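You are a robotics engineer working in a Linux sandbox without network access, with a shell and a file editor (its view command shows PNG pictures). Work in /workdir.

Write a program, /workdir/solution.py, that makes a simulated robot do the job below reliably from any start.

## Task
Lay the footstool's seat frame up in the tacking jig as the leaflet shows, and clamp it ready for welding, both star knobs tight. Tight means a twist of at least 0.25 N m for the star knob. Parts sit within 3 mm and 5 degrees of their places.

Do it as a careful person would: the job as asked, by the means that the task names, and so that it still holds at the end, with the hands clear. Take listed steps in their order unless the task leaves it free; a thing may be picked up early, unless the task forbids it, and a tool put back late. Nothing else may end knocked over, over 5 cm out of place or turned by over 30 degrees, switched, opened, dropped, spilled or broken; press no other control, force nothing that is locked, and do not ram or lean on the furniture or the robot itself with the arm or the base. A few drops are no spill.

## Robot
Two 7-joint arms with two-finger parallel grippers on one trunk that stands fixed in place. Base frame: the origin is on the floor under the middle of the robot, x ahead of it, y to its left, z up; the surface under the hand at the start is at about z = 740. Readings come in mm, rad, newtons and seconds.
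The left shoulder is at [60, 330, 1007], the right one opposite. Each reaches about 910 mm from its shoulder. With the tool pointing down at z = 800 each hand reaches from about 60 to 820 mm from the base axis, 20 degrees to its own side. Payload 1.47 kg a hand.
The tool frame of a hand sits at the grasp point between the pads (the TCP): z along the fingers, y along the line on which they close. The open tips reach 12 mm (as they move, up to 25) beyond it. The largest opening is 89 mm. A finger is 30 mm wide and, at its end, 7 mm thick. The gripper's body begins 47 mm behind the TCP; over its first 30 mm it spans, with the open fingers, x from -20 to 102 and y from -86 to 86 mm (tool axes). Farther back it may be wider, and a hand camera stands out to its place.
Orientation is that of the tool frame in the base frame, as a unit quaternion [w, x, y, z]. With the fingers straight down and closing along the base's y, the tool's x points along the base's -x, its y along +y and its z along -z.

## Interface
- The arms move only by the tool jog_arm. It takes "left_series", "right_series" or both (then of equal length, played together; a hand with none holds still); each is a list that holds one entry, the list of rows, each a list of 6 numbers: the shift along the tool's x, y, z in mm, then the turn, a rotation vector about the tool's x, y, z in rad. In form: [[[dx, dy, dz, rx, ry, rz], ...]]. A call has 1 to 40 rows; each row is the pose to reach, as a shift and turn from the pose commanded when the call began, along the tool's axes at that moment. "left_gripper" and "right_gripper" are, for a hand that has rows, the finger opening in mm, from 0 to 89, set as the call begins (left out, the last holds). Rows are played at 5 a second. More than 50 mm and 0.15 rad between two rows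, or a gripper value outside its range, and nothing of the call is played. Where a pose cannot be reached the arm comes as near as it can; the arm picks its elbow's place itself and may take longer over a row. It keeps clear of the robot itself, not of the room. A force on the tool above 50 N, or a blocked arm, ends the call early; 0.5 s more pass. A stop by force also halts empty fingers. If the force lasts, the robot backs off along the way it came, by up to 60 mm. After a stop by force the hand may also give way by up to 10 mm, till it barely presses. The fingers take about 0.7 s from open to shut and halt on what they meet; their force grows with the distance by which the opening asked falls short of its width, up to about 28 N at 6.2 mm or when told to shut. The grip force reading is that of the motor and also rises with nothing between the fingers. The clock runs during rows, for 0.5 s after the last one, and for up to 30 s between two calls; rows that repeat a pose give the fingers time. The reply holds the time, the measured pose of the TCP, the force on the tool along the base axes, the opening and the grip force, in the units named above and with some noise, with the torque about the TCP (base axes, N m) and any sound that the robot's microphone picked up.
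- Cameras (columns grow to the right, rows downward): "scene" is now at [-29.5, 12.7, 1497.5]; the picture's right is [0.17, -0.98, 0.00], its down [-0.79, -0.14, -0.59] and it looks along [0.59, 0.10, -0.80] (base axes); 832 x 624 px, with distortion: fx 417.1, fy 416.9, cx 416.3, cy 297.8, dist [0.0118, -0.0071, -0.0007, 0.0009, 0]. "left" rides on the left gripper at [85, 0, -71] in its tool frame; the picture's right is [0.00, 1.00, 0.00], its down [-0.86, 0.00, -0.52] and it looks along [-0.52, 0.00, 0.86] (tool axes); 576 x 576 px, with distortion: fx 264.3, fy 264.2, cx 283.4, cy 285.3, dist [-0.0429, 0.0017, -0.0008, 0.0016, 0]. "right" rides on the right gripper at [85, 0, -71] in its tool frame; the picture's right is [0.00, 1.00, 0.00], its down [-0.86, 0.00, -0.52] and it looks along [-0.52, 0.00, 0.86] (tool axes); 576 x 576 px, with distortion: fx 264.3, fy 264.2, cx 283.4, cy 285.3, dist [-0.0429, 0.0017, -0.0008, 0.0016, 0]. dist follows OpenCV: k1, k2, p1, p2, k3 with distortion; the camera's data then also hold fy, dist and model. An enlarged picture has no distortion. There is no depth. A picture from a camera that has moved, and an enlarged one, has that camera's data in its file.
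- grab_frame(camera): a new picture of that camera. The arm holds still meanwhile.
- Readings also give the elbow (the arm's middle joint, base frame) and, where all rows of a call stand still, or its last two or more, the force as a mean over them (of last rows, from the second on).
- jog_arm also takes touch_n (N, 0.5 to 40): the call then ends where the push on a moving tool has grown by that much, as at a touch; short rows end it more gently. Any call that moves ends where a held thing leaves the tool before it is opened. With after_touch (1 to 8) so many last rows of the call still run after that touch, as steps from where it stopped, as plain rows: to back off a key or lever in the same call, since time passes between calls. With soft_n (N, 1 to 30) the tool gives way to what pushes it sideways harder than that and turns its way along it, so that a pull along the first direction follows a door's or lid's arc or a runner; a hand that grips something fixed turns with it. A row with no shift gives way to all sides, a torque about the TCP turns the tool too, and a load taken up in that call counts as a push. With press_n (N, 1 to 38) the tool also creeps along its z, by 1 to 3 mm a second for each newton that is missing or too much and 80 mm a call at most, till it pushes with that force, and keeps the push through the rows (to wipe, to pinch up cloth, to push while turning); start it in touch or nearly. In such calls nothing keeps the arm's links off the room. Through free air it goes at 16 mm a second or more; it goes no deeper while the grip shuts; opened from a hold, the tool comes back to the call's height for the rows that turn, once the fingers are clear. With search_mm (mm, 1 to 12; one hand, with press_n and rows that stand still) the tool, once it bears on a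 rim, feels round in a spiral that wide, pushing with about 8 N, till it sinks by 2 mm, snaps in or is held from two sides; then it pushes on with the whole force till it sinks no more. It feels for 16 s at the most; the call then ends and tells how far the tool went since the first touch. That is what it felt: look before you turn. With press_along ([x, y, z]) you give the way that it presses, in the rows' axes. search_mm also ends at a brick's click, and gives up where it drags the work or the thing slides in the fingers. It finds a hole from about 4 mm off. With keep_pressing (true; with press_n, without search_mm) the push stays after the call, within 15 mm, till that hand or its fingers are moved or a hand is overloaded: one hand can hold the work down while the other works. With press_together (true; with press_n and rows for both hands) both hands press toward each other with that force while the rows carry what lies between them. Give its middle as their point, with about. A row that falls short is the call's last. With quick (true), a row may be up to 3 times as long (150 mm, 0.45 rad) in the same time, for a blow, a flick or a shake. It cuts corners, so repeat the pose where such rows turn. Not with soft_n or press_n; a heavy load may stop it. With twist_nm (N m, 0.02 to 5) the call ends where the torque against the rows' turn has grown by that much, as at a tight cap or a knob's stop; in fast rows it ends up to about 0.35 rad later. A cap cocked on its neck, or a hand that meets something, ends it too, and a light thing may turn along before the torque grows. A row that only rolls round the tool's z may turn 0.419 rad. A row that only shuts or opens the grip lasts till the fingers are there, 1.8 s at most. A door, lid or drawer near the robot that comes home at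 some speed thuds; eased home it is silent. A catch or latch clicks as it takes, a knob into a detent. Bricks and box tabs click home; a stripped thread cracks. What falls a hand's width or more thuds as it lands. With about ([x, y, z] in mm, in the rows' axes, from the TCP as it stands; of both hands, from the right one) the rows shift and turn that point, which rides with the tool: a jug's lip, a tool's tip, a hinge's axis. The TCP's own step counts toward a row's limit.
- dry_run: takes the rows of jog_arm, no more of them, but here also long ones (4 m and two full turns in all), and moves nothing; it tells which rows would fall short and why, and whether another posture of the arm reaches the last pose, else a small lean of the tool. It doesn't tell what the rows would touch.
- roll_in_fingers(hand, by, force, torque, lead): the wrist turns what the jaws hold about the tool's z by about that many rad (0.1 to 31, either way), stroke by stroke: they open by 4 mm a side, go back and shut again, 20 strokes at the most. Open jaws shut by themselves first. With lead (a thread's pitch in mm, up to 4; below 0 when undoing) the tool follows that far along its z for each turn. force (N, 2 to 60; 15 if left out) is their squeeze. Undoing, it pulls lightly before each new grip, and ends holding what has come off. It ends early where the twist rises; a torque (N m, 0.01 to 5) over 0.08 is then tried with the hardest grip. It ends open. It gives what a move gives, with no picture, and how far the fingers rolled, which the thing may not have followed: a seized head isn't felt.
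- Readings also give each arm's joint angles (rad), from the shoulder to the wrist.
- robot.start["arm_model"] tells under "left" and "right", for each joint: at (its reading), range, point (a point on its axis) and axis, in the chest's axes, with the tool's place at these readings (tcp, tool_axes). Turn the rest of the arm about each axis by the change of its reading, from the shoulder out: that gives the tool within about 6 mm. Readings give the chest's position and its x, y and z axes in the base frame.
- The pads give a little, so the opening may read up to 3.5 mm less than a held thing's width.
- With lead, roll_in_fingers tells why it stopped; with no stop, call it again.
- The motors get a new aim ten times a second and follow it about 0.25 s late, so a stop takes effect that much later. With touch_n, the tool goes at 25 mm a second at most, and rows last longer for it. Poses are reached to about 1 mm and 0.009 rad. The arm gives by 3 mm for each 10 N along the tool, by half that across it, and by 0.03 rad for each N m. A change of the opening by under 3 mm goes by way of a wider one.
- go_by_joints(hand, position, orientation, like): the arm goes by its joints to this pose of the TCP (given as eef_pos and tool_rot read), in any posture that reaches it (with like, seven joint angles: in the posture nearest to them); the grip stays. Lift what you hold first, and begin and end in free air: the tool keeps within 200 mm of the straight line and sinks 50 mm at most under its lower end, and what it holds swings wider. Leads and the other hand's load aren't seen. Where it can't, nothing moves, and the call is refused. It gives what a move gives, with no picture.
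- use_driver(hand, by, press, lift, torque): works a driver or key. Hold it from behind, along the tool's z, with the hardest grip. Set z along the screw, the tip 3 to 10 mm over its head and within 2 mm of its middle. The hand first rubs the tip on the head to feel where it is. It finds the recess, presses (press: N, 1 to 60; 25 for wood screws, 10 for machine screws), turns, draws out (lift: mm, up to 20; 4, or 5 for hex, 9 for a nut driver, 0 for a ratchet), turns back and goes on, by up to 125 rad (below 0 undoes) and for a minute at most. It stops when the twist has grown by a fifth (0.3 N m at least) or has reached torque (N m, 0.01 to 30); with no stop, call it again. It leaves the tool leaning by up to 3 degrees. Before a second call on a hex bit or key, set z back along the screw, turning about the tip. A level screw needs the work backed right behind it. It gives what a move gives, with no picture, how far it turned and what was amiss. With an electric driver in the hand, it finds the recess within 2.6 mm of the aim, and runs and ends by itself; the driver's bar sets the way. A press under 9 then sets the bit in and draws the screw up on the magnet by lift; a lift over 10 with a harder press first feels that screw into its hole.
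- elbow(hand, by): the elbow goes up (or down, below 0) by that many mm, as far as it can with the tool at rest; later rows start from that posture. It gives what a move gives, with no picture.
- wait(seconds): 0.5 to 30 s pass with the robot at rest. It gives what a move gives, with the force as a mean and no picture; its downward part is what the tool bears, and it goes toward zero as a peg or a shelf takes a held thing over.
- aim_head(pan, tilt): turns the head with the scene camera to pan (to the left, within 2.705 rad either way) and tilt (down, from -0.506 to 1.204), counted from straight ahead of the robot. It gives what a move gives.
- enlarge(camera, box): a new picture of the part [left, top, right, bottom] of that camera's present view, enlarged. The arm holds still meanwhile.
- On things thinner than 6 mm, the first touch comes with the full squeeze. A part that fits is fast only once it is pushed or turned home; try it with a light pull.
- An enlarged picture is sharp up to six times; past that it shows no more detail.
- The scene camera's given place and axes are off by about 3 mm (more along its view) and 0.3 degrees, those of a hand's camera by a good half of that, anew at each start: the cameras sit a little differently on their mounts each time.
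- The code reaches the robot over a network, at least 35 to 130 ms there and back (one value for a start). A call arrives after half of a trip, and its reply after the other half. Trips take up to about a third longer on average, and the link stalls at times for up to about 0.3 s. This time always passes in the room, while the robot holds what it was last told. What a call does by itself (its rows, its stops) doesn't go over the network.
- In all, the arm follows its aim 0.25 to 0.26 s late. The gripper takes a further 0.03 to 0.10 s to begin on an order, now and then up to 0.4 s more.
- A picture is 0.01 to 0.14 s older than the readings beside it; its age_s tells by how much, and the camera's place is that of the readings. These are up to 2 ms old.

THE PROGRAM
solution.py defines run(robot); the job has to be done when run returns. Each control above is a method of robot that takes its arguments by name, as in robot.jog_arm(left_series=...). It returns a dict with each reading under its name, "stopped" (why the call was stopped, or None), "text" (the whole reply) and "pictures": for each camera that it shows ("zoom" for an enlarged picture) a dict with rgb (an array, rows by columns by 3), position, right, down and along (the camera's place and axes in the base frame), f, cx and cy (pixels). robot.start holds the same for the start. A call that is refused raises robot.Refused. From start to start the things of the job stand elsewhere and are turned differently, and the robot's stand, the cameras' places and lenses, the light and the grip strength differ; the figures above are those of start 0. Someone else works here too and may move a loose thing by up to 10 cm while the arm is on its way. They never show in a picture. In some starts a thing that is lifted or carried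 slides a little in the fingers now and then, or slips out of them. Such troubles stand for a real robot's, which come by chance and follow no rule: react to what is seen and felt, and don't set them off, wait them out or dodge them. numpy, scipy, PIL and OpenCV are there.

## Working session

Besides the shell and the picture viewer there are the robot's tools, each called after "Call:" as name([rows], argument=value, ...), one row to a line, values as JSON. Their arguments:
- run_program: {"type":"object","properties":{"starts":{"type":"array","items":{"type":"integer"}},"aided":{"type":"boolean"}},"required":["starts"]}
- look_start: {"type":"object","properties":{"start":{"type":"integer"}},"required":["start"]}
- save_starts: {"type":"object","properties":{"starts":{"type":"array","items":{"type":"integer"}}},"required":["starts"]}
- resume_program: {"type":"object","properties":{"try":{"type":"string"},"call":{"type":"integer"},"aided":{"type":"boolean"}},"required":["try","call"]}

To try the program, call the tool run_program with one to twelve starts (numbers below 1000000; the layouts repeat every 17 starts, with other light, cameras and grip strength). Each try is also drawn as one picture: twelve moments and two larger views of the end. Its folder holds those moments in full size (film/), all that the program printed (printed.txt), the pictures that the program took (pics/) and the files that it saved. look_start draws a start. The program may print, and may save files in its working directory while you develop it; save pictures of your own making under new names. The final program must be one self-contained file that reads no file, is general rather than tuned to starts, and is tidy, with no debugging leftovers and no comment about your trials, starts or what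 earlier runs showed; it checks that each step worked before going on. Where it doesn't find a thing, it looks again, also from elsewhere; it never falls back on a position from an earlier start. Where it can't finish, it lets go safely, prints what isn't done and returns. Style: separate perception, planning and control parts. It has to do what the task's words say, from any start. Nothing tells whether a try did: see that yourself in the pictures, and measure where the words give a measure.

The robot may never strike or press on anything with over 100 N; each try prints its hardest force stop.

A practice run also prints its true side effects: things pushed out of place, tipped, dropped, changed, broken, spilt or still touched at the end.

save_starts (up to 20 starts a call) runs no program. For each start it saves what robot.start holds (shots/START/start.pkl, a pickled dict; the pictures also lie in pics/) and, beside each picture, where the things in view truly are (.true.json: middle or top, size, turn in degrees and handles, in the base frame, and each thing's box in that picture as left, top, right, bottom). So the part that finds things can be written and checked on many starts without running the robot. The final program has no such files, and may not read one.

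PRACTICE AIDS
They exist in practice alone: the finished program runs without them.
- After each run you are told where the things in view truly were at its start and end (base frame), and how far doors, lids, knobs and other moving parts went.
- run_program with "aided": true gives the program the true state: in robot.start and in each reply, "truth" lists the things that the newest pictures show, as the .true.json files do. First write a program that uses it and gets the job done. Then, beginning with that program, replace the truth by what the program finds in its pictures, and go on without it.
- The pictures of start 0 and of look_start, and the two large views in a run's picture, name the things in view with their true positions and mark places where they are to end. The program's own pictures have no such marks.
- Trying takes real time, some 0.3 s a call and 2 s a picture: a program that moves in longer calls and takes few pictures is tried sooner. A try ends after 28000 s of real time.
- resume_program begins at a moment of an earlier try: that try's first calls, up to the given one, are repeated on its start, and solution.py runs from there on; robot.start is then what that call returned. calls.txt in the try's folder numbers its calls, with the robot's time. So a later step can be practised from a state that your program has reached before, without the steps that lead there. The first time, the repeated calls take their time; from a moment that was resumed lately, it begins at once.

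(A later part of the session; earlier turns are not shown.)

View /workdir/dev/m.png

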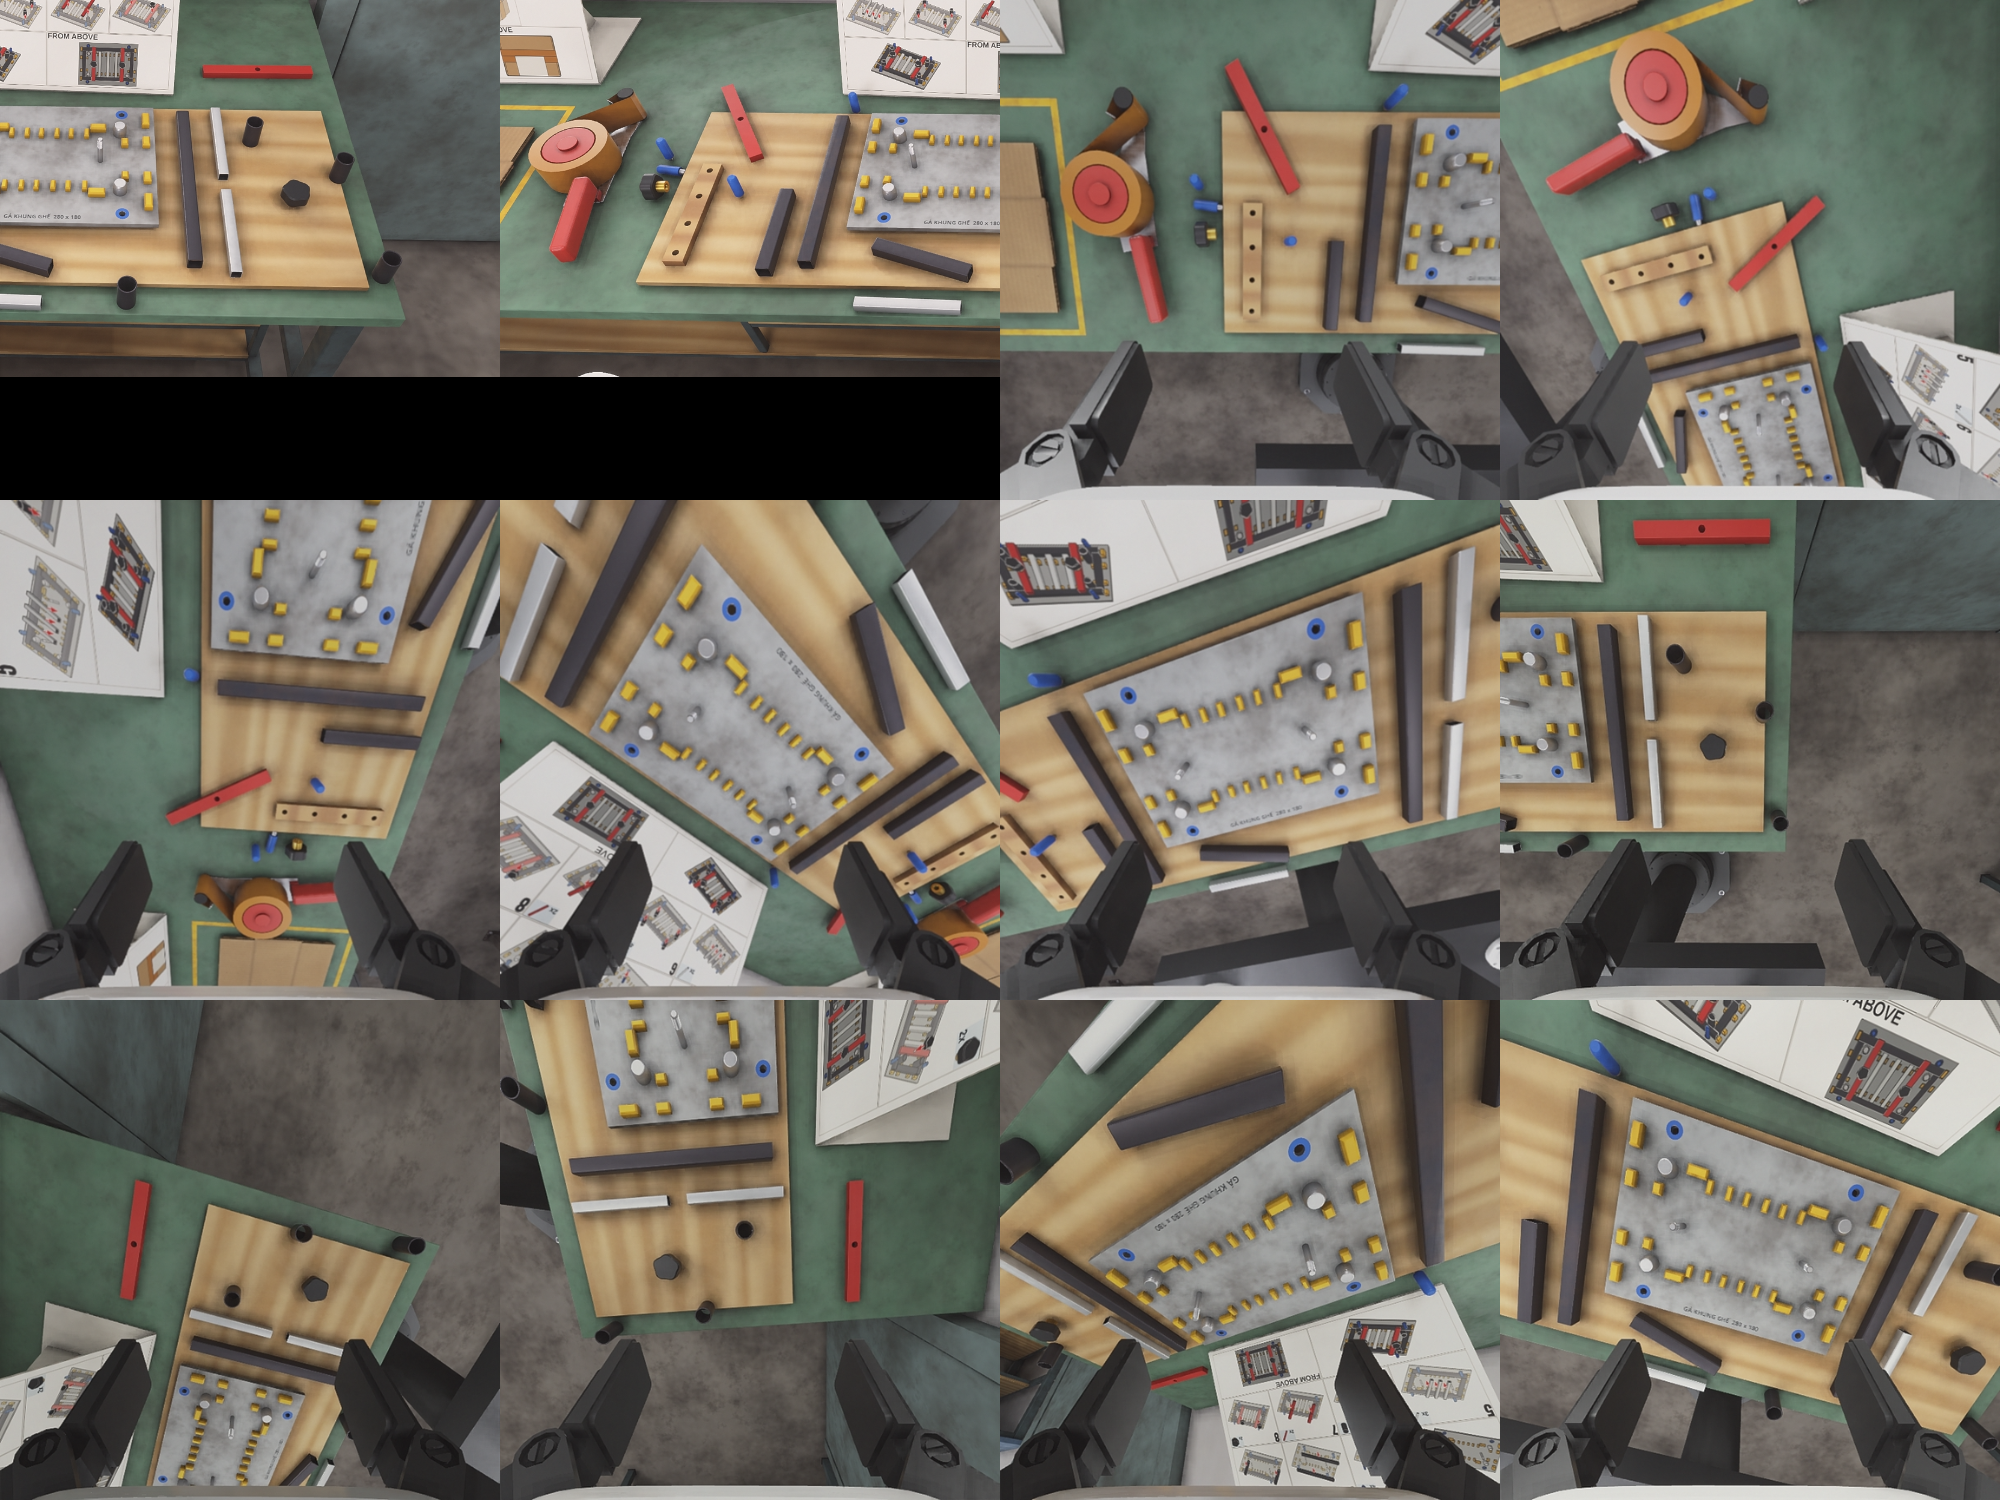

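Call:
run_program(starts=[0,1,2,3,4,5,6,7,9,10,11,12])

```text
start 0: the program ran to its end; ended at 72 s after 46 calls; force stops 0; side effects: none; picture: runs/008_start0/film.png
truly, at the start (base frame, mm): blue stop pin middle [438.0, 390.0, 772.0], turned 119.0 degrees; blue stop pin middle [408.0, 352.0, 772.0], turned 75.0 degrees; blue stop pin middle [498.0, 394.0, 772.0], turned -63.0 degrees; blue stop pin middle [479.0, 528.0, 762.0], turned -130.0 degrees; long tube middle [555.0, 295.0, 760.0], turned 0.0 degrees; short tube middle [400.0, 450.0, 760.0], turned -89.0 degrees; red clamp bar middle [652.0, 426.0, 756.0], turned -175.0 degrees; long tube middle [555.0, -115.0, 760.0], turned 0.0 degrees; short tube middle [639.0, 348.0, 760.0], turned 0.0 degrees; red clamp bar middle [615.0, -225.0, 756.0], turned 0.0 degrees; thin tube middle [523.0, -359.0, 747.0], turned -176.0 degrees; thin tube middle [639.0, -168.0, 757.0], turned 0.0 degrees; thin tube middle [369.0, -66.0, 747.0], turned 89.0 degrees; round leg socket middle [754.0, -202.0, 761.0], turned 53.0 degrees; round leg socket middle [437.0, -197.0, 771.0], turned 99.0 degrees; round leg socket middle [715.0, -362.0, 761.0], turned 40.0 degrees
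truly, at the end (base frame, mm): blue stop pin middle [438.0, 390.0, 772.0], turned 119.0 degrees; blue stop pin middle [408.0, 352.0, 772.0], turned 75.0 degrees; blue stop pin middle [498.0, 394.0, 772.0], turned -63.0 degrees; blue stop pin middle [479.0, 528.0, 762.0], turned -130.0 degrees; long tube middle [555.0, 295.0, 760.0], turned 0.0 degrees; short tube middle [400.0, 450.0, 760.0], turned -89.0 degrees; red clamp bar middle [652.0, 426.0, 756.0], turned -175.0 degrees; long tube middle [555.0, -115.0, 760.0], turned 0.0 degrees; short tube middle [639.0, 348.0, 760.0], turned 0.0 degrees; red clamp bar middle [615.0, -225.0, 756.0], turned 0.0 degrees; thin tube middle [523.0, -359.0, 747.0], turned -176.0 degrees; thin tube middle [639.0, -168.0, 757.0], turned 0.0 degrees; thin tube middle [369.0, -66.0, 747.0], turned 89.0 degrees; round leg socket middle [754.0, -202.0, 761.0], turned 53.0 degrees; round leg socket middle [437.0, -197.0, 771.0], turned 99.0 degrees; round leg socket middle [715.0, -362.0, 761.0], turned 40.0 degrees
[594.  87. 766.] 0.0
jig [589.9   89.99 765.78] -0.0018 0.13 real s 153

start 1: the program ran to its end; ended at 71 s after 46 calls; force stops 0; side effects: none; picture: runs/008_start1/film.png
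truly, at the start (base frame, mm): blue stop pin middle [403.0, 507.0, 772.0], turned -107.0 degrees; blue stop pin middle [357.0, 302.0, 747.0], turned 90.0 degrees; blue stop pin middle [542.0, 405.0, 772.0], turned -141.0 degrees; blue stop pin middle [369.0, 526.0, 762.0], turned -74.0 degrees; long tube middle [555.0, 295.0, 760.0], turned 0.0 degrees; short tube middle [398.0, 197.0, 760.0], turned 65.0 degrees; red clamp bar middle [610.0, 543.0, 746.0], turned 1.0 degrees; long tube middle [555.0, -115.0, 760.0], turned 0.0 degrees; short tube middle [688.0, 382.0, 760.0], turned -149.0 degrees; red clamp bar middle [615.0, -225.0, 756.0], turned 0.0 degrees; thin tube middle [368.0, -214.0, 747.0], turned 94.0 degrees; thin tube middle [715.0, -163.0, 757.0], turned 175.0 degrees; thin tube middle [427.0, 20.0, 757.0], turned -90.0 degrees; round leg socket middle [369.0, 58.0, 761.0], turned -82.0 degrees; round leg socket middle [698.0, -337.0, 771.0], turned 36.0 degrees; round leg socket middle [701.0, -269.0, 771.0], turned 3.0 degrees
truly, at the end (base frame, mm): blue stop pin middle [403.0, 507.0, 772.0], turned -107.0 degrees; blue stop pin middle [357.0, 302.0, 747.0], turned 90.0 degrees; blue stop pin middle [542.0, 405.0, 772.0], turned -141.0 degrees; blue stop pin middle [369.0, 526.0, 762.0], turned -74.0 degrees; long tube middle [555.0, 295.0, 760.0], turned 0.0 degrees; short tube middle [398.0, 197.0, 760.0], turned 65.0 degrees; red clamp bar middle [610.0, 543.0, 746.0], turned 1.0 degrees; long tube middle [555.0, -115.0, 760.0], turned 0.0 degrees; short tube middle [688.0, 382.0, 760.0], turned -149.0 degrees; red clamp bar middle [615.0, -225.0, 756.0], turned 0.0 degrees; thin tube middle [368.0, -214.0, 747.0], turned 94.0 degrees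; thin tube middle [715.0, -163.0, 757.0], turned 175.0 degrees; thin tube middle [427.0, 20.0, 757.0], turned -90.0 degrees; round leg socket middle [369.0, 58.0, 761.0], turned -82.0 degrees; round leg socket middle [698.0, -337.0, 771.0], turned 36.0 degrees; round leg socket middle [701.0, -269.0, 771.0], turned 3.0 degrees
[594.  99. 766.] 0.0
jig [590.03  90.09 766.09] -0.0022 0.14 real s 143

start 2: the program ran to its end; ended at 71 s after 46 calls; force stops 0; side effects: none; picture: runs/008_start2/film.png
truly, at the start (base frame, mm): blue stop pin middle [440.0, 392.0, 772.0], turned 108.0 degrees; blue stop pin middle [393.0, 247.0, 772.0], turned 154.0 degrees; blue stop pin middle [483.0, 482.0, 762.0], turned -159.0 degrees; blue stop pin middle [422.0, 495.0, 762.0], turned 126.0 degrees; long tube middle [555.0, 245.0, 760.0], turned 0.0 degrees; short tube middle [471.0, 298.0, 760.0], turned 0.0 degrees; red clamp bar middle [646.0, 411.0, 756.0], turned 36.0 degrees; long tube middle [555.0, -165.0, 760.0], turned 0.0 degrees; short tube middle [639.0, 298.0, 760.0], turned 0.0 degrees; red clamp bar middle [615.0, -275.0, 756.0], turned 0.0 degrees; thin tube middle [365.0, -129.0, 747.0], turned -85.0 degrees; thin tube middle [492.0, -333.0, 757.0], turned -16.0 degrees; thin tube middle [440.0, 49.0, 757.0], turned -91.0 degrees; round leg socket middle [421.0, -57.0, 771.0], turned -39.0 degrees; round leg socket middle [499.0, -207.0, 771.0], turned 88.0 degrees; round leg socket middle [361.0, -352.0, 752.0], turned 90.0 degrees
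truly, at the end (base frame, mm): blue stop pin middle [440.0, 392.0, 772.0], turned 108.0 degrees; blue stop pin middle [393.0, 247.0, 772.0], turned 154.0 degrees; blue stop pin middle [483.0, 482.0, 762.0], turned -159.0 degrees; blue stop pin middle [422.0, 495.0, 762.0], turned 126.0 degrees; long tube middle [555.0, 245.0, 760.0], turned 0.0 degrees; short tube middle [471.0, 298.0, 760.0], turned 0.0 degrees; red clamp bar middle [646.0, 411.0, 756.0], turned 36.0 degrees; long tube middle [555.0, -165.0, 760.0], turned 0.0 degrees; short tube middle [639.0, 298.0, 760.0], turned 0.0 degrees; red clamp bar middle [615.0, -275.0, 756.0], turned 0.0 degrees; thin tube middle [365.0, -129.0, 747.0], turned -85.0 degrees; thin tube middle [492.0, -333.0, 757.0], turned -16.0 degrees; thin tube middle [440.0, 49.0, 757.0], turned -91.0 degrees; round leg socket middle [421.0, -57.0, 771.0], turned -39.0 degrees; round leg socket middle [499.0, -207.0, 771.0], turned 88.0 degrees; round leg socket middle [361.0, -352.0, 752.0], turned 90.0 degrees
[591.  33. 766.] 0.0
jig [590.    39.94 765.75] -0.0034 0.18 real s 137

start 3: the program ran to its end; ended at 71 s after 46 calls; force stops 0; side effects: none; picture: runs/008_start3/film.png
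truly, at the start (base frame, mm): blue stop pin middle [371.0, 266.0, 762.0], turned 149.0 degrees; blue stop pin middle [411.0, 270.0, 772.0], turned 126.0 degrees; blue stop pin middle [393.0, 74.0, 772.0], turned -163.0 degrees; blue stop pin middle [360.0, 111.0, 747.0], turned 88.0 degrees; long tube middle [566.0, 149.0, 760.0], turned 0.0 degrees; short tube middle [471.0, 198.0, 760.0], turned 0.0 degrees; red clamp bar middle [659.0, 295.0, 756.0], turned -163.0 degrees; long tube middle [555.0, -265.0, 760.0], turned 0.0 degrees; short tube middle [732.0, 205.0, 759.0], turned 7.0 degrees; red clamp bar middle [615.0, -375.0, 756.0], turned 0.0 degrees; thin tube middle [471.0, -318.0, 757.0], turned 0.0 degrees; thin tube middle [639.0, -318.0, 757.0], turned 0.0 degrees; thin tube middle [408.0, -99.0, 757.0], turned -49.0 degrees; round leg socket middle [421.0, -423.0, 771.0], turned -121.0 degrees; round leg socket middle [371.0, -194.0, 761.0], turned 93.0 degrees; round leg socket middle [473.0, -455.0, 771.0], turned 176.0 degrees
truly, at the end (base frame, mm): blue stop pin middle [371.0, 266.0, 762.0], turned 149.0 degrees; blue stop pin middle [411.0, 270.0, 772.0], turned 126.0 degrees; blue stop pin middle [393.0, 74.0, 772.0], turned -163.0 degrees; blue stop pin middle [360.0, 111.0, 747.0], turned 88.0 degrees; long tube middle [566.0, 149.0, 760.0], turned 0.0 degrees; short tube middle [471.0, 198.0, 760.0], turned 0.0 degrees; red clamp bar middle [659.0, 295.0, 756.0], turned -163.0 degrees; long tube middle [555.0, -265.0, 760.0], turned 0.0 degrees; short tube middle [732.0, 205.0, 759.0], turned 7.0 degrees; red clamp bar middle [615.0, -375.0, 756.0], turned 0.0 degrees; thin tube middle [471.0, -318.0, 757.0], turned 0.0 degrees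; thin tube middle [639.0, -318.0, 757.0], turned 0.0 degrees; thin tube middle [408.0, -99.0, 757.0], turned -49.0 degrees; round leg socket middle [421.0, -423.0, 771.0], turned -121.0 degrees; round leg socket middle [371.0, -194.0, 761.0], turned 93.0 degrees; round leg socket middle [473.0, -455.0, 771.0], turned 176.0 degrees
[591. -57. 766.] 0.0
jig [590.1  -59.87 765.74] 0.0019 0.14 real s 143

start 4: the program ran to its end; ended at 72 s after 46 calls; force stops 0; side effects: none; picture: runs/008_start4/film.png
truly, at the start (base frame, mm): blue stop pin middle [232.0, 139.0, 762.0], turned -42.0 degrees; blue stop pin middle [269.0, 409.0, 772.0], turned -166.0 degrees; blue stop pin middle [214.0, 216.0, 762.0], turned -145.0 degrees; blue stop pin middle [208.0, 423.0, 762.0], turned -100.0 degrees; long tube middle [405.0, 195.0, 760.0], turned 0.0 degrees; short tube middle [321.0, 248.0, 760.0], turned 0.0 degrees; red clamp bar middle [443.0, 434.0, 746.0], turned -2.0 degrees; long tube middle [552.0, -370.0, 760.0], turned 3.0 degrees; short tube middle [532.0, 343.0, 760.0], turned -34.0 degrees; red clamp bar middle [465.0, -325.0, 756.0], turned 0.0 degrees; thin tube middle [223.0, -387.0, 747.0], turned 96.0 degrees; thin tube middle [489.0, -268.0, 757.0], turned 0.0 degrees; thin tube middle [277.0, -80.0, 757.0], turned -90.0 degrees; round leg socket middle [432.0, -435.0, 771.0], turned 113.0 degrees; round leg socket middle [241.0, -91.0, 771.0], turned -159.0 degrees; round leg socket middle [324.0, -394.0, 771.0], turned 43.0 degrees
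truly, at the end (base frame, mm): blue stop pin middle [232.0, 139.0, 762.0], turned -42.0 degrees; blue stop pin middle [269.0, 409.0, 772.0], turned -166.0 degrees; blue stop pin middle [214.0, 216.0, 762.0], turned -145.0 degrees; blue stop pin middle [208.0, 423.0, 762.0], turned -100.0 degrees; long tube middle [405.0, 195.0, 760.0], turned 0.0 degrees; short tube middle [321.0, 248.0, 760.0], turned 0.0 degrees; red clamp bar middle [443.0, 434.0, 746.0], turned -2.0 degrees; long tube middle [552.0, -370.0, 760.0], turned 3.0 degrees; short tube middle [532.0, 343.0, 760.0], turned -34.0 degrees; red clamp bar middle [465.0, -325.0, 756.0], turned 0.0 degrees; thin tube middle [223.0, -387.0, 747.0], turned 96.0 degrees; thin tube middle [489.0, -268.0, 757.0], turned 0.0 degrees; thin tube middle [277.0, -80.0, 757.0], turned -90.0 degrees; round leg socket middle [432.0, -435.0, 771.0], turned 113.0 degrees; round leg socket middle [241.0, -91.0, 771.0], turned -159.0 degrees; round leg socket middle [324.0, -394.0, 771.0], turned 43.0 degrees
[441.  -6. 766.] 0.0
jig [440.03  -9.8  765.72] -0.004 0.15 real s 151

start 5: the program ran to its end; ended at 74 s after 46 calls; force stops 0; side effects: none; picture: runs/008_start5/film.png
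truly, at the start (base frame, mm): blue stop pin middle [546.0, 293.0, 772.0], turned 114.0 degrees; blue stop pin middle [618.0, 295.0, 772.0], turned 129.0 degrees; blue stop pin middle [426.0, 192.0, 762.0], turned -149.0 degrees; blue stop pin middle [414.0, 322.0, 762.0], turned 115.0 degrees; long tube middle [605.0, 195.0, 760.0], turned 0.0 degrees; short tube middle [521.0, 248.0, 760.0], turned 0.0 degrees; red clamp bar middle [754.0, 351.0, 756.0], turned -156.0 degrees; long tube middle [605.0, -215.0, 760.0], turned 0.0 degrees; short tube middle [689.0, 248.0, 760.0], turned 0.0 degrees; red clamp bar middle [665.0, -325.0, 756.0], turned 0.0 degrees; thin tube middle [448.0, -320.0, 757.0], turned 84.0 degrees; thin tube middle [661.0, -286.0, 757.0], turned 4.0 degrees; thin tube middle [447.0, -4.0, 757.0], turned -89.0 degrees; round leg socket middle [416.0, -432.0, 761.0], turned -26.0 degrees; round leg socket middle [799.0, -430.0, 761.0], turned 111.0 degrees; round leg socket middle [403.0, -108.0, 752.0], turned 88.0 degrees
truly, at the end (base frame, mm): blue stop pin middle [546.0, 293.0, 772.0], turned 114.0 degrees; blue stop pin middle [618.0, 295.0, 772.0], turned 129.0 degrees; blue stop pin middle [426.0, 192.0, 762.0], turned -149.0 degrees; blue stop pin middle [414.0, 322.0, 762.0], turned 115.0 degrees; long tube middle [605.0, 195.0, 760.0], turned 0.0 degrees; short tube middle [521.0, 248.0, 760.0], turned 0.0 degrees; red clamp bar middle [754.0, 351.0, 756.0], turned -156.0 degrees; long tube middle [605.0, -215.0, 760.0], turned 0.0 degrees; short tube middle [689.0, 248.0, 760.0], turned 0.0 degrees; red clamp bar middle [665.0, -325.0, 756.0], turned 0.0 degrees; thin tube middle [448.0, -320.0, 757.0], turned 84.0 degrees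; thin tube middle [661.0, -286.0, 757.0], turned 4.0 degrees; thin tube middle [447.0, -4.0, 757.0], turned -89.0 degrees; round leg socket middle [416.0, -432.0, 761.0], turned -26.0 degrees; round leg socket middle [799.0, -430.0, 761.0], turned 111.0 degrees; round leg socket middle [403.0, -108.0, 752.0], turned 88.0 degrees
[636.  -6. 766.] 0.0
jig [639.93  -9.71 766.44] -0.0016 0.15 real s 141

start 6: the program ran to its end; ended at 74 s after 46 calls; force stops 0; side effects: none; picture: runs/008_start6/film.png
truly, at the start (base frame, mm): blue stop pin middle [534.0, 349.0, 772.0], turned 79.0 degrees; blue stop pin middle [477.0, 446.0, 747.0], turned 174.0 degrees; blue stop pin middle [593.0, 249.0, 772.0], turned -140.0 degrees; blue stop pin middle [416.0, 295.0, 772.0], turned -178.0 degrees; long tube middle [555.0, 195.0, 760.0], turned 0.0 degrees; short tube middle [471.0, 248.0, 760.0], turned 0.0 degrees; red clamp bar middle [615.0, 305.0, 756.0], turned 0.0 degrees; long tube middle [555.0, -215.0, 760.0], turned 0.0 degrees; short tube middle [558.0, 437.0, 750.0], turned 5.0 degrees; red clamp bar middle [760.0, -329.0, 753.0], turned -12.0 degrees; thin tube middle [471.0, -268.0, 757.0], turned 0.0 degrees; thin tube middle [639.0, -268.0, 757.0], turned 0.0 degrees; thin tube middle [427.0, -80.0, 757.0], turned -90.0 degrees; round leg socket middle [363.0, -125.0, 761.0], turned -8.0 degrees; round leg socket middle [613.0, -309.0, 771.0], turned 59.0 degrees; round leg socket middle [474.0, -353.0, 771.0], turned 112.0 degrees
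truly, at the end (base frame, mm): blue stop pin middle [534.0, 349.0, 772.0], turned 79.0 degrees; blue stop pin middle [477.0, 446.0, 747.0], turned 174.0 degrees; blue stop pin middle [593.0, 249.0, 772.0], turned -140.0 degrees; blue stop pin middle [416.0, 295.0, 772.0], turned -178.0 degrees; long tube middle [555.0, 195.0, 760.0], turned 0.0 degrees; short tube middle [471.0, 248.0, 760.0], turned 0.0 degrees; red clamp bar middle [615.0, 305.0, 756.0], turned 0.0 degrees; long tube middle [555.0, -215.0, 760.0], turned 0.0 degrees; short tube middle [558.0, 437.0, 750.0], turned 5.0 degrees; red clamp bar middle [760.0, -329.0, 753.0], turned -12.0 degrees; thin tube middle [471.0, -268.0, 757.0], turned 0.0 degrees; thin tube middle [639.0, -268.0, 757.0], turned 0.0 degrees; thin tube middle [427.0, -80.0, 757.0], turned -90.0 degrees; round leg socket middle [363.0, -125.0, 761.0], turned -8.0 degrees; round leg socket middle [613.0, -309.0, 771.0], turned 59.0 degrees; round leg socket middle [474.0, -353.0, 771.0], turned 112.0 degrees
[597. -12. 766.] 0.0
jig [589.98  -9.87 766.04] 0.0016 0.16 real s 153

start 7: the program ran to its end; ended at 78 s after 46 calls; force stops 0; side effects: none; picture: runs/008_start7/film.png
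truly, at the start (base frame, mm): blue stop pin middle [628.0, 338.0, 772.0], turned 18.0 degrees; blue stop pin middle [669.0, 451.0, 772.0], turned -162.0 degrees; blue stop pin middle [496.0, 203.0, 772.0], turned -66.0 degrees; blue stop pin middle [669.0, 347.0, 772.0], turned -115.0 degrees; long tube middle [605.0, 295.0, 760.0], turned 0.0 degrees; short tube middle [425.0, 303.0, 750.0], turned -90.0 degrees; red clamp bar middle [665.0, 405.0, 756.0], turned 0.0 degrees; long tube middle [605.0, -115.0, 760.0], turned 0.0 degrees; short tube middle [763.0, 349.0, 760.0], turned 171.0 degrees; red clamp bar middle [617.0, -227.0, 756.0], turned -171.0 degrees; thin tube middle [521.0, -168.0, 757.0], turned 0.0 degrees; thin tube middle [776.0, -337.0, 757.0], turned -179.0 degrees; thin tube middle [480.0, 96.0, 757.0], turned 92.0 degrees; round leg socket middle [811.0, -251.0, 761.0], turned -46.0 degrees; round leg socket middle [417.0, -209.0, 761.0], turned -167.0 degrees; round leg socket middle [626.0, -365.0, 761.0], turned -177.0 degrees
truly, at the end (base frame, mm): blue stop pin middle [628.0, 338.0, 772.0], turned 18.0 degrees; blue stop pin middle [669.0, 451.0, 772.0], turned -162.0 degrees; blue stop pin middle [496.0, 203.0, 772.0], turned -66.0 degrees; blue stop pin middle [669.0, 347.0, 772.0], turned -115.0 degrees; long tube middle [605.0, 295.0, 760.0], turned 0.0 degrees; short tube middle [425.0, 303.0, 750.0], turned -90.0 degrees; red clamp bar middle [665.0, 405.0, 756.0], turned 0.0 degrees; long tube middle [605.0, -115.0, 760.0], turned 0.0 degrees; short tube middle [763.0, 349.0, 760.0], turned 171.0 degrees; red clamp bar middle [617.0, -227.0, 756.0], turned -171.0 degrees; thin tube middle [521.0, -168.0, 757.0], turned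 0.0 degrees; thin tube middle [776.0, -337.0, 757.0], turned -179.0 degrees; thin tube middle [480.0, 96.0, 757.0], turned 92.0 degrees; round leg socket middle [811.0, -251.0, 761.0], turned -46.0 degrees; round leg socket middle [417.0, -209.0, 761.0], turned -167.0 degrees; round leg socket middle [626.0, -365.0, 761.0], turned -177.0 degrees
[636.  90. 766.] 0.0
jig [640.04  89.9  765.63] -0.001 0.13 real s 155

start 9: the program ran to its end; ended at 78 s after 45 calls; force stops 0; side effects: none; picture: runs/008_start9/film.png
truly, at the start (base frame, mm): blue stop pin middle [778.0, 306.0, 772.0], turned 83.0 degrees; blue stop pin middle [516.0, 14.0, 772.0], turned 141.0 degrees; blue stop pin middle [578.0, 311.0, 772.0], turned -70.0 degrees; blue stop pin middle [732.0, 271.0, 772.0], turned -90.0 degrees; long tube middle [655.0, 95.0, 760.0], turned 0.0 degrees; short tube middle [498.0, 245.0, 760.0], turned 97.0 degrees; red clamp bar middle [715.0, 205.0, 756.0], turned 0.0 degrees; long tube middle [655.0, -315.0, 760.0], turned 0.0 degrees; short tube middle [739.0, 148.0, 760.0], turned 0.0 degrees; red clamp bar middle [715.0, -425.0, 756.0], turned 0.0 degrees; thin tube middle [524.0, -557.0, 747.0], turned 4.0 degrees; thin tube middle [739.0, -368.0, 757.0], turned 0.0 degrees; thin tube middle [469.0, -242.0, 747.0], turned -84.0 degrees; round leg socket middle [516.0, -424.0, 771.0], turned 58.0 degrees; round leg socket middle [701.0, -553.0, 761.0], turned -178.0 degrees; round leg socket middle [845.0, -455.0, 761.0], turned 166.0 degrees
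truly, at the end (base frame, mm): blue stop pin middle [778.0, 306.0, 772.0], turned 83.0 degrees; blue stop pin middle [516.0, 14.0, 772.0], turned 141.0 degrees; blue stop pin middle [578.0, 311.0, 772.0], turned -70.0 degrees; blue stop pin middle [732.0, 271.0, 772.0], turned -90.0 degrees; long tube middle [655.0, 95.0, 760.0], turned 0.0 degrees; short tube middle [498.0, 245.0, 760.0], turned 97.0 degrees; red clamp bar middle [715.0, 205.0, 756.0], turned 0.0 degrees; long tube middle [655.0, -315.0, 760.0], turned 0.0 degrees; short tube middle [739.0, 148.0, 760.0], turned 0.0 degrees; red clamp bar middle [715.0, -425.0, 756.0], turned 0.0 degrees; thin tube middle [524.0, -557.0, 747.0], turned 4.0 degrees; thin tube middle [739.0, -368.0, 757.0], turned 0.0 degrees; thin tube middle [469.0, -242.0, 747.0], turned -84.0 degrees; round leg socket middle [516.0, -424.0, 771.0], turned 58.0 degrees; round leg socket middle [701.0, -553.0, 761.0], turned -178.0 degrees; round leg socket middle [845.0, -455.0, 761.0], turned 166.0 degrees
[ 690. -111.  766.] 0.0
jig [ 690.13 -109.59  765.56] 0.0005 0.12 real s 150

start 10: the program ran to its end; ended at 77 s after 44 calls; force stops 0; side effects: none; picture: runs/008_start10/film.png
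truly, at the start (base frame, mm): blue stop pin middle [487.0, 441.0, 762.0], turned -180.0 degrees; blue stop pin middle [707.0, 353.0, 772.0], turned 96.0 degrees; blue stop pin middle [469.0, 293.0, 762.0], turned 134.0 degrees; blue stop pin middle [578.0, 327.0, 772.0], turned -112.0 degrees; long tube middle [655.0, 195.0, 760.0], turned 0.0 degrees; short tube middle [517.0, 90.0, 760.0], turned -70.0 degrees; red clamp bar middle [715.0, 305.0, 756.0], turned 0.0 degrees; long tube middle [655.0, -215.0, 760.0], turned 0.0 degrees; short tube middle [667.0, 242.0, 760.0], turned 176.0 degrees; red clamp bar middle [715.0, -325.0, 756.0], turned 0.0 degrees; thin tube middle [526.0, -347.0, 757.0], turned -177.0 degrees; thin tube middle [739.0, -268.0, 757.0], turned 0.0 degrees; thin tube middle [503.0, -93.0, 757.0], turned 112.0 degrees; round leg socket middle [778.0, -398.0, 771.0], turned -35.0 degrees; round leg socket middle [463.0, -390.0, 761.0], turned -41.0 degrees; round leg socket middle [539.0, -458.0, 761.0], turned -165.0 degrees
truly, at the end (base frame, mm): blue stop pin middle [487.0, 441.0, 762.0], turned -180.0 degrees; blue stop pin middle [707.0, 353.0, 772.0], turned 96.0 degrees; blue stop pin middle [469.0, 293.0, 762.0], turned 134.0 degrees; blue stop pin middle [578.0, 327.0, 772.0], turned -112.0 degrees; long tube middle [655.0, 195.0, 760.0], turned 0.0 degrees; short tube middle [517.0, 90.0, 760.0], turned -70.0 degrees; red clamp bar middle [715.0, 305.0, 756.0], turned 0.0 degrees; long tube middle [655.0, -215.0, 760.0], turned 0.0 degrees; short tube middle [667.0, 242.0, 760.0], turned 176.0 degrees; red clamp bar middle [715.0, -325.0, 756.0], turned 0.0 degrees; thin tube middle [526.0, -347.0, 757.0], turned -177.0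 degrees; thin tube middle [739.0, -268.0, 757.0], turned 0.0 degrees; thin tube middle [503.0, -93.0, 757.0], turned 112.0 degrees; round leg socket middle [778.0, -398.0, 771.0], turned -35.0 degrees; round leg socket middle [463.0, -390.0, 761.0], turned -41.0 degrees; round leg socket middle [539.0, -458.0, 761.0], turned -165.0 degrees
[687.  -6. 766.] 0.0
jig [689.89 -10.12 765.83] -0.0008 0.2 real s 146

start 11: the program ran to its end; ended at 72 s after 46 calls; force stops 0; side effects: none; picture: runs/008_start11/film.png
truly, at the start (base frame, mm): blue stop pin middle [433.0, 426.0, 762.0], turned -57.0 degrees; blue stop pin middle [501.0, 99.0, 772.0], turned -112.0 degrees; blue stop pin middle [412.0, 221.0, 762.0], turned 41.0 degrees; blue stop pin middle [420.0, 175.0, 762.0], turned -179.0 degrees; long tube middle [605.0, 195.0, 760.0], turned 0.0 degrees; short tube middle [521.0, 248.0, 760.0], turned 0.0 degrees; red clamp bar middle [718.0, 363.0, 756.0], turned 67.0 degrees; long tube middle [605.0, -215.0, 760.0], turned 0.0 degrees; short tube middle [689.0, 248.0, 760.0], turned 0.0 degrees; red clamp bar middle [792.0, -315.0, 754.0], turned 169.0 degrees; thin tube middle [668.0, -404.0, 757.0], turned 91.0 degrees; thin tube middle [689.0, -268.0, 757.0], turned 0.0 degrees; thin tube middle [442.0, 41.0, 757.0], turned 68.0 degrees; round leg socket middle [802.0, -415.0, 761.0], turned 111.0 degrees; round leg socket middle [711.0, -404.0, 771.0], turned -33.0 degrees; round leg socket middle [515.0, -309.0, 771.0], turned 18.0 degrees
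truly, at the end (base frame, mm): blue stop pin middle [433.0, 426.0, 762.0], turned -57.0 degrees; blue stop pin middle [501.0, 99.0, 772.0], turned -112.0 degrees; blue stop pin middle [412.0, 221.0, 762.0], turned 41.0 degrees; blue stop pin middle [420.0, 175.0, 762.0], turned -179.0 degrees; long tube middle [605.0, 195.0, 760.0], turned 0.0 degrees; short tube middle [521.0, 248.0, 760.0], turned 0.0 degrees; red clamp bar middle [718.0, 363.0, 756.0], turned 67.0 degrees; long tube middle [605.0, -215.0, 760.0], turned 0.0 degrees; short tube middle [689.0, 248.0, 760.0], turned 0.0 degrees; red clamp bar middle [792.0, -315.0, 754.0], turned 169.0 degrees; thin tube middle [668.0, -404.0, 757.0], turned 91.0 degrees; thin tube middle [689.0, -268.0, 757.0], turned 0.0 degrees; thin tube middle [442.0, 41.0, 757.0], turned 68.0 degrees; round leg socket middle [802.0, -415.0, 761.0], turned 111.0 degrees; round leg socket middle [711.0, -404.0, 771.0], turned -33.0 degrees; round leg socket middle [515.0, -309.0, 771.0], turned 18.0 degrees
[642. -12. 766.] 0.0
jig [640.12  -9.9  766.2 ] -0.0029 0.16 real s 135

start 12: the program ran to its end; ended at 78 s after 44 calls; force stops 0; side effects: none; picture: runs/008_start12/film.png
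truly, at the start (base frame, mm): blue stop pin middle [604.0, 389.0, 762.0], turned 2.0 degrees; blue stop pin middle [504.0, 357.0, 772.0], turned -57.0 degrees; blue stop pin middle [460.0, 235.0, 762.0], turned -153.0 degrees; blue stop pin middle [467.0, 166.0, 762.0], turned -136.0 degrees; long tube middle [655.0, 145.0, 760.0], turned 0.0 degrees; short tube middle [571.0, 198.0, 760.0], turned 0.0 degrees; red clamp bar middle [636.0, 280.0, 756.0], turned -10.0 degrees; long tube middle [655.0, -265.0, 760.0], turned 0.0 degrees; short tube middle [739.0, 198.0, 760.0], turned 0.0 degrees; red clamp bar middle [715.0, -375.0, 756.0], turned 0.0 degrees; thin tube middle [571.0, -318.0, 757.0], turned 0.0 degrees; thin tube middle [756.0, -325.0, 757.0], turned -171.0 degrees; thin tube middle [531.0, -160.0, 757.0], turned -94.0 degrees; round leg socket middle [713.0, -485.0, 771.0], turned 137.0 degrees; round leg socket middle [618.0, -518.0, 752.0], turned -180.0 degrees; round leg socket middle [583.0, -381.0, 771.0], turned 107.0 degrees
truly, at the end (base frame, mm): blue stop pin middle [604.0, 389.0, 762.0], turned 2.0 degrees; blue stop pin middle [504.0, 357.0, 772.0], turned -57.0 degrees; blue stop pin middle [460.0, 235.0, 762.0], turned -153.0 degrees; blue stop pin middle [467.0, 166.0, 762.0], turned -136.0 degrees; long tube middle [655.0, 145.0, 760.0], turned 0.0 degrees; short tube middle [571.0, 198.0, 760.0], turned 0.0 degrees; red clamp bar middle [636.0, 280.0, 756.0], turned -10.0 degrees; long tube middle [655.0, -265.0, 760.0], turned 0.0 degrees; short tube middle [739.0, 198.0, 760.0], turned 0.0 degrees; red clamp bar middle [715.0, -375.0, 756.0], turned 0.0 degrees; thin tube middle [571.0, -318.0, 757.0], turned 0.0 degrees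; thin tube middle [756.0, -325.0, 757.0], turned -171.0 degrees; thin tube middle [531.0, -160.0, 757.0], turned -94.0 degrees; round leg socket middle [713.0, -485.0, 771.0], turned 137.0 degrees; round leg socket middle [618.0, -518.0, 752.0], turned -180.0 degrees; round leg socket middle [583.0, -381.0, 771.0], turned 107.0 degrees
[693. -57. 766.] 0.0
jig [690.07 -59.77 765.94] 0.0001 0.17 real s 156
```

Call:
run_program(starts=[13,14,15,16])

```text
start 13: the program ran to its end; ended at 76 s after 44 calls; force stops 0; side effects: none; picture: runs/009_start13/film.png
truly, at the start (base frame, mm): blue stop pin middle [460.0, 173.0, 762.0], turned -91.0 degrees; blue stop pin middle [456.0, 88.0, 747.0], turned 90.0 degrees; blue stop pin middle [526.0, 88.0, 772.0], turned -140.0 degrees; blue stop pin middle [648.0, 361.0, 772.0], turned 37.0 degrees; long tube middle [691.0, 146.0, 760.0], turned 1.0 degrees; short tube middle [571.0, 198.0, 760.0], turned 0.0 degrees; red clamp bar middle [715.0, 255.0, 756.0], turned 0.0 degrees; long tube middle [655.0, -265.0, 760.0], turned 0.0 degrees; short tube middle [739.0, 198.0, 760.0], turned 0.0 degrees; red clamp bar middle [915.0, -396.0, 746.0], turned 71.0 degrees; thin tube middle [571.0, -318.0, 757.0], turned 0.0 degrees; thin tube middle [718.0, -500.0, 747.0], turned 178.0 degrees; thin tube middle [525.0, -173.0, 757.0], turned 111.0 degrees; round leg socket middle [540.0, -448.0, 771.0], turned 108.0 degrees; round leg socket middle [470.0, -344.0, 761.0], turned -179.0 degrees; round leg socket middle [738.0, -358.0, 771.0], turned 44.0 degrees
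truly, at the end (base frame, mm): blue stop pin middle [460.0, 173.0, 762.0], turned -91.0 degrees; blue stop pin middle [456.0, 88.0, 747.0], turned 90.0 degrees; blue stop pin middle [526.0, 88.0, 772.0], turned -140.0 degrees; blue stop pin middle [648.0, 361.0, 772.0], turned 37.0 degrees; long tube middle [691.0, 146.0, 760.0], turned 1.0 degrees; short tube middle [571.0, 198.0, 760.0], turned 0.0 degrees; red clamp bar middle [715.0, 255.0, 756.0], turned 0.0 degrees; long tube middle [655.0, -265.0, 760.0], turned 0.0 degrees; short tube middle [739.0, 198.0, 760.0], turned 0.0 degrees; red clamp bar middle [915.0, -396.0, 746.0], turned 71.0 degrees; thin tube middle [571.0, -318.0, 757.0], turned 0.0 degrees; thin tube middle [718.0, -500.0, 747.0], turned 178.0 degrees; thin tube middle [525.0, -173.0, 757.0], turned 111.0 degrees; round leg socket middle [540.0, -448.0, 771.0], turned 108.0 degrees; round leg socket middle [470.0, -344.0, 761.0], turned -179.0 degrees; round leg socket middle [738.0, -358.0, 771.0], turned 44.0 degrees
[699. -60. 766.] 0.0
jig [690.07 -59.74 765.86] -0.0006 0.1 real s 100

start 14: the program ran to its end; ended at 71 s after 46 calls; force stops 0; side effects: none; picture: runs/009_start14/film.png
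truly, at the start (base frame, mm): blue stop pin middle [404.0, 141.0, 772.0], turned 109.0 degrees; blue stop pin middle [415.0, 437.0, 762.0], turned 37.0 degrees; blue stop pin middle [748.0, 175.0, 747.0], turned -91.0 degrees; blue stop pin middle [356.0, 337.0, 747.0], turned 90.0 degrees; long tube middle [555.0, 195.0, 760.0], turned 0.0 degrees; short tube middle [471.0, 248.0, 760.0], turned 0.0 degrees; red clamp bar middle [615.0, 305.0, 756.0], turned 0.0 degrees; long tube middle [555.0, -215.0, 760.0], turned 0.0 degrees; short tube middle [639.0, 248.0, 760.0], turned 0.0 degrees; red clamp bar middle [615.0, -325.0, 756.0], turned 0.0 degrees; thin tube middle [471.0, -268.0, 757.0], turned 0.0 degrees; thin tube middle [754.0, -331.0, 747.0], turned -106.0 degrees; thin tube middle [427.0, -80.0, 757.0], turned -90.0 degrees; round leg socket middle [684.0, -456.0, 761.0], turned -137.0 degrees; round leg socket middle [537.0, -422.0, 771.0], turned 171.0 degrees; round leg socket middle [617.0, -279.0, 771.0], turned -133.0 degrees
truly, at the end (base frame, mm): blue stop pin middle [404.0, 141.0, 772.0], turned 109.0 degrees; blue stop pin middle [415.0, 437.0, 762.0], turned 37.0 degrees; blue stop pin middle [748.0, 175.0, 747.0], turned -91.0 degrees; blue stop pin middle [356.0, 337.0, 747.0], turned 90.0 degrees; long tube middle [555.0, 195.0, 760.0], turned 0.0 degrees; short tube middle [471.0, 248.0, 760.0], turned 0.0 degrees; red clamp bar middle [615.0, 305.0, 756.0], turned 0.0 degrees; long tube middle [555.0, -215.0, 760.0], turned 0.0 degrees; short tube middle [639.0, 248.0, 760.0], turned 0.0 degrees; red clamp bar middle [615.0, -325.0, 756.0], turned 0.0 degrees; thin tube middle [471.0, -268.0, 757.0], turned 0.0 degrees;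 thin tube middle [754.0, -331.0, 747.0], turned -106.0 degrees; thin tube middle [427.0, -80.0, 757.0], turned -90.0 degrees; round leg socket middle [684.0, -456.0, 761.0], turned -137.0 degrees; round leg socket middle [537.0, -422.0, 771.0], turned 171.0 degrees; round leg socket middle [617.0, -279.0, 771.0], turned -133.0 degrees
[594.  -9. 766.] 0.0
jig [590.05  -9.79 765.9 ] 0.0004 0.15 real s 98

start 15: the program ran to its end; ended at 72 s after 46 calls; force stops 0; side effects: none; picture: runs/009_start15/film.png
truly, at the start (base frame, mm): blue stop pin middle [326.0, 507.0, 762.0], turned -10.0 degrees; blue stop pin middle [602.0, 468.0, 772.0], turned 153.0 degrees; blue stop pin middle [380.0, 460.0, 772.0], turned 21.0 degrees; blue stop pin middle [437.0, 290.0, 772.0], turned 107.0 degrees; long tube middle [505.0, 245.0, 760.0], turned 0.0 degrees; short tube middle [316.0, 395.0, 750.0], turned -88.0 degrees; red clamp bar middle [565.0, 355.0, 756.0], turned 0.0 degrees; long tube middle [505.0, -165.0, 760.0], turned 0.0 degrees; short tube middle [545.0, 314.0, 760.0], turned 6.0 degrees; red clamp bar middle [565.0, -275.0, 756.0], turned 0.0 degrees; thin tube middle [366.0, -60.0, 757.0], turned 91.0 degrees; thin tube middle [655.0, -208.0, 757.0], turned 171.0 degrees; thin tube middle [361.0, 134.0, 757.0], turned 103.0 degrees; round leg socket middle [381.0, -371.0, 771.0], turned -106.0 degrees; round leg socket middle [317.0, -3.0, 761.0], turned -48.0 degrees; round leg socket middle [686.0, -317.0, 761.0], turned 164.0 degrees
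truly, at the end (base frame, mm): blue stop pin middle [326.0, 507.0, 762.0], turned -10.0 degrees; blue stop pin middle [602.0, 468.0, 772.0], turned 153.0 degrees; blue stop pin middle [380.0, 460.0, 772.0], turned 21.0 degrees; blue stop pin middle [437.0, 290.0, 772.0], turned 107.0 degrees; long tube middle [505.0, 245.0, 760.0], turned 0.0 degrees; short tube middle [316.0, 395.0, 750.0], turned -88.0 degrees; red clamp bar middle [565.0, 355.0, 756.0], turned 0.0 degrees; long tube middle [505.0, -165.0, 760.0], turned 0.0 degrees; short tube middle [545.0, 314.0, 760.0], turned 6.0 degrees; red clamp bar middle [565.0, -275.0, 756.0], turned 0.0 degrees; thin tube middle [366.0, -60.0, 757.0], turned 91.0 degrees; thin tube middle [655.0, -208.0, 757.0], turned 171.0 degrees; thin tube middle [361.0, 134.0, 757.0], turned 103.0 degrees; round leg socket middle [381.0, -371.0, 771.0], turned -106.0 degrees; round leg socket middle [317.0, -3.0, 761.0], turned -48.0 degrees; round leg socket middle [686.0, -317.0, 761.0], turned 164.0 degrees
[540.  30. 766.] 0.0
jig [540.    39.88 766.08] -0.0021 0.28 real s 99

start 16: the program ran to its end; ended at 71 s after 46 calls; force stops 0; side effects: none; picture: runs/009_start16/film.png
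truly, at the start (base frame, mm): blue stop pin middle [415.0, 550.0, 747.0], turned 2.0 degrees; blue stop pin middle [480.0, 529.0, 762.0], turned -16.0 degrees; blue stop pin middle [326.0, 259.0, 762.0], turned -85.0 degrees; blue stop pin middle [574.0, 528.0, 762.0], turned -166.0 degrees; long tube middle [505.0, 295.0, 760.0], turned 0.0 degrees; short tube middle [341.0, 165.0, 760.0], turned -105.0 degrees; red clamp bar middle [565.0, 405.0, 756.0], turned 0.0 degrees; long tube middle [505.0, -115.0, 760.0], turned 0.0 degrees; short tube middle [589.0, 348.0, 760.0], turned 0.0 degrees; red clamp bar middle [668.0, -230.0, 756.0], turned 10.0 degrees; thin tube middle [401.0, -243.0, 757.0], turned 33.0 degrees; thin tube middle [589.0, -168.0, 757.0], turned 0.0 degrees; thin tube middle [361.0, -13.0, 757.0], turned -72.0 degrees; round leg socket middle [615.0, -323.0, 771.0], turned -13.0 degrees; round leg socket middle [542.0, -253.0, 771.0], turned -112.0 degrees; round leg socket middle [520.0, -312.0, 771.0], turned -15.0 degrees
truly, at the end (base frame, mm): blue stop pin middle [415.0, 550.0, 747.0], turned 2.0 degrees; blue stop pin middle [480.0, 529.0, 762.0], turned -16.0 degrees; blue stop pin middle [326.0, 259.0, 762.0], turned -85.0 degrees; blue stop pin middle [574.0, 528.0, 762.0], turned -166.0 degrees; long tube middle [505.0, 295.0, 760.0], turned 0.0 degrees; short tube middle [341.0, 165.0, 760.0], turned -105.0 degrees; red clamp bar middle [565.0, 405.0, 756.0], turned 0.0 degrees; long tube middle [505.0, -115.0, 760.0], turned 0.0 degrees; short tube middle [589.0, 348.0, 760.0], turned 0.0 degrees; red clamp bar middle [668.0, -230.0, 756.0], turned 10.0 degrees; thin tube middle [401.0, -243.0, 757.0], turned 33.0 degrees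; thin tube middle [589.0, -168.0, 757.0], turned 0.0 degrees; thin tube middle [361.0, -13.0, 757.0], turned -72.0 degrees; round leg socket middle [615.0, -323.0, 771.0], turned -13.0 degrees; round leg socket middle [542.0, -253.0, 771.0], turned -112.0 degrees; round leg socket middle [520.0, -312.0, 771.0], turned -15.0 degrees
[540.  93. 766.] 0.0
jig [540.04  90.06 766.01] 0.0008 0.12 real s 98
```

```bash
cd /workdir && ls runs && du -sh runs && df -h . | tail -1
```

```text
002_start9
003_start8
004_start14
005_start14
006_start8
007_start8
008_start0
008_start1
008_start10
008_start11
008_start12
008_start2
008_start3
008_start4
008_start5
008_start6
008_start7
008_start9
009_start13
009_start14
009_start15
009_start16
805M	runs
/dev/vda        252G  2.3G   79G   3% /
```

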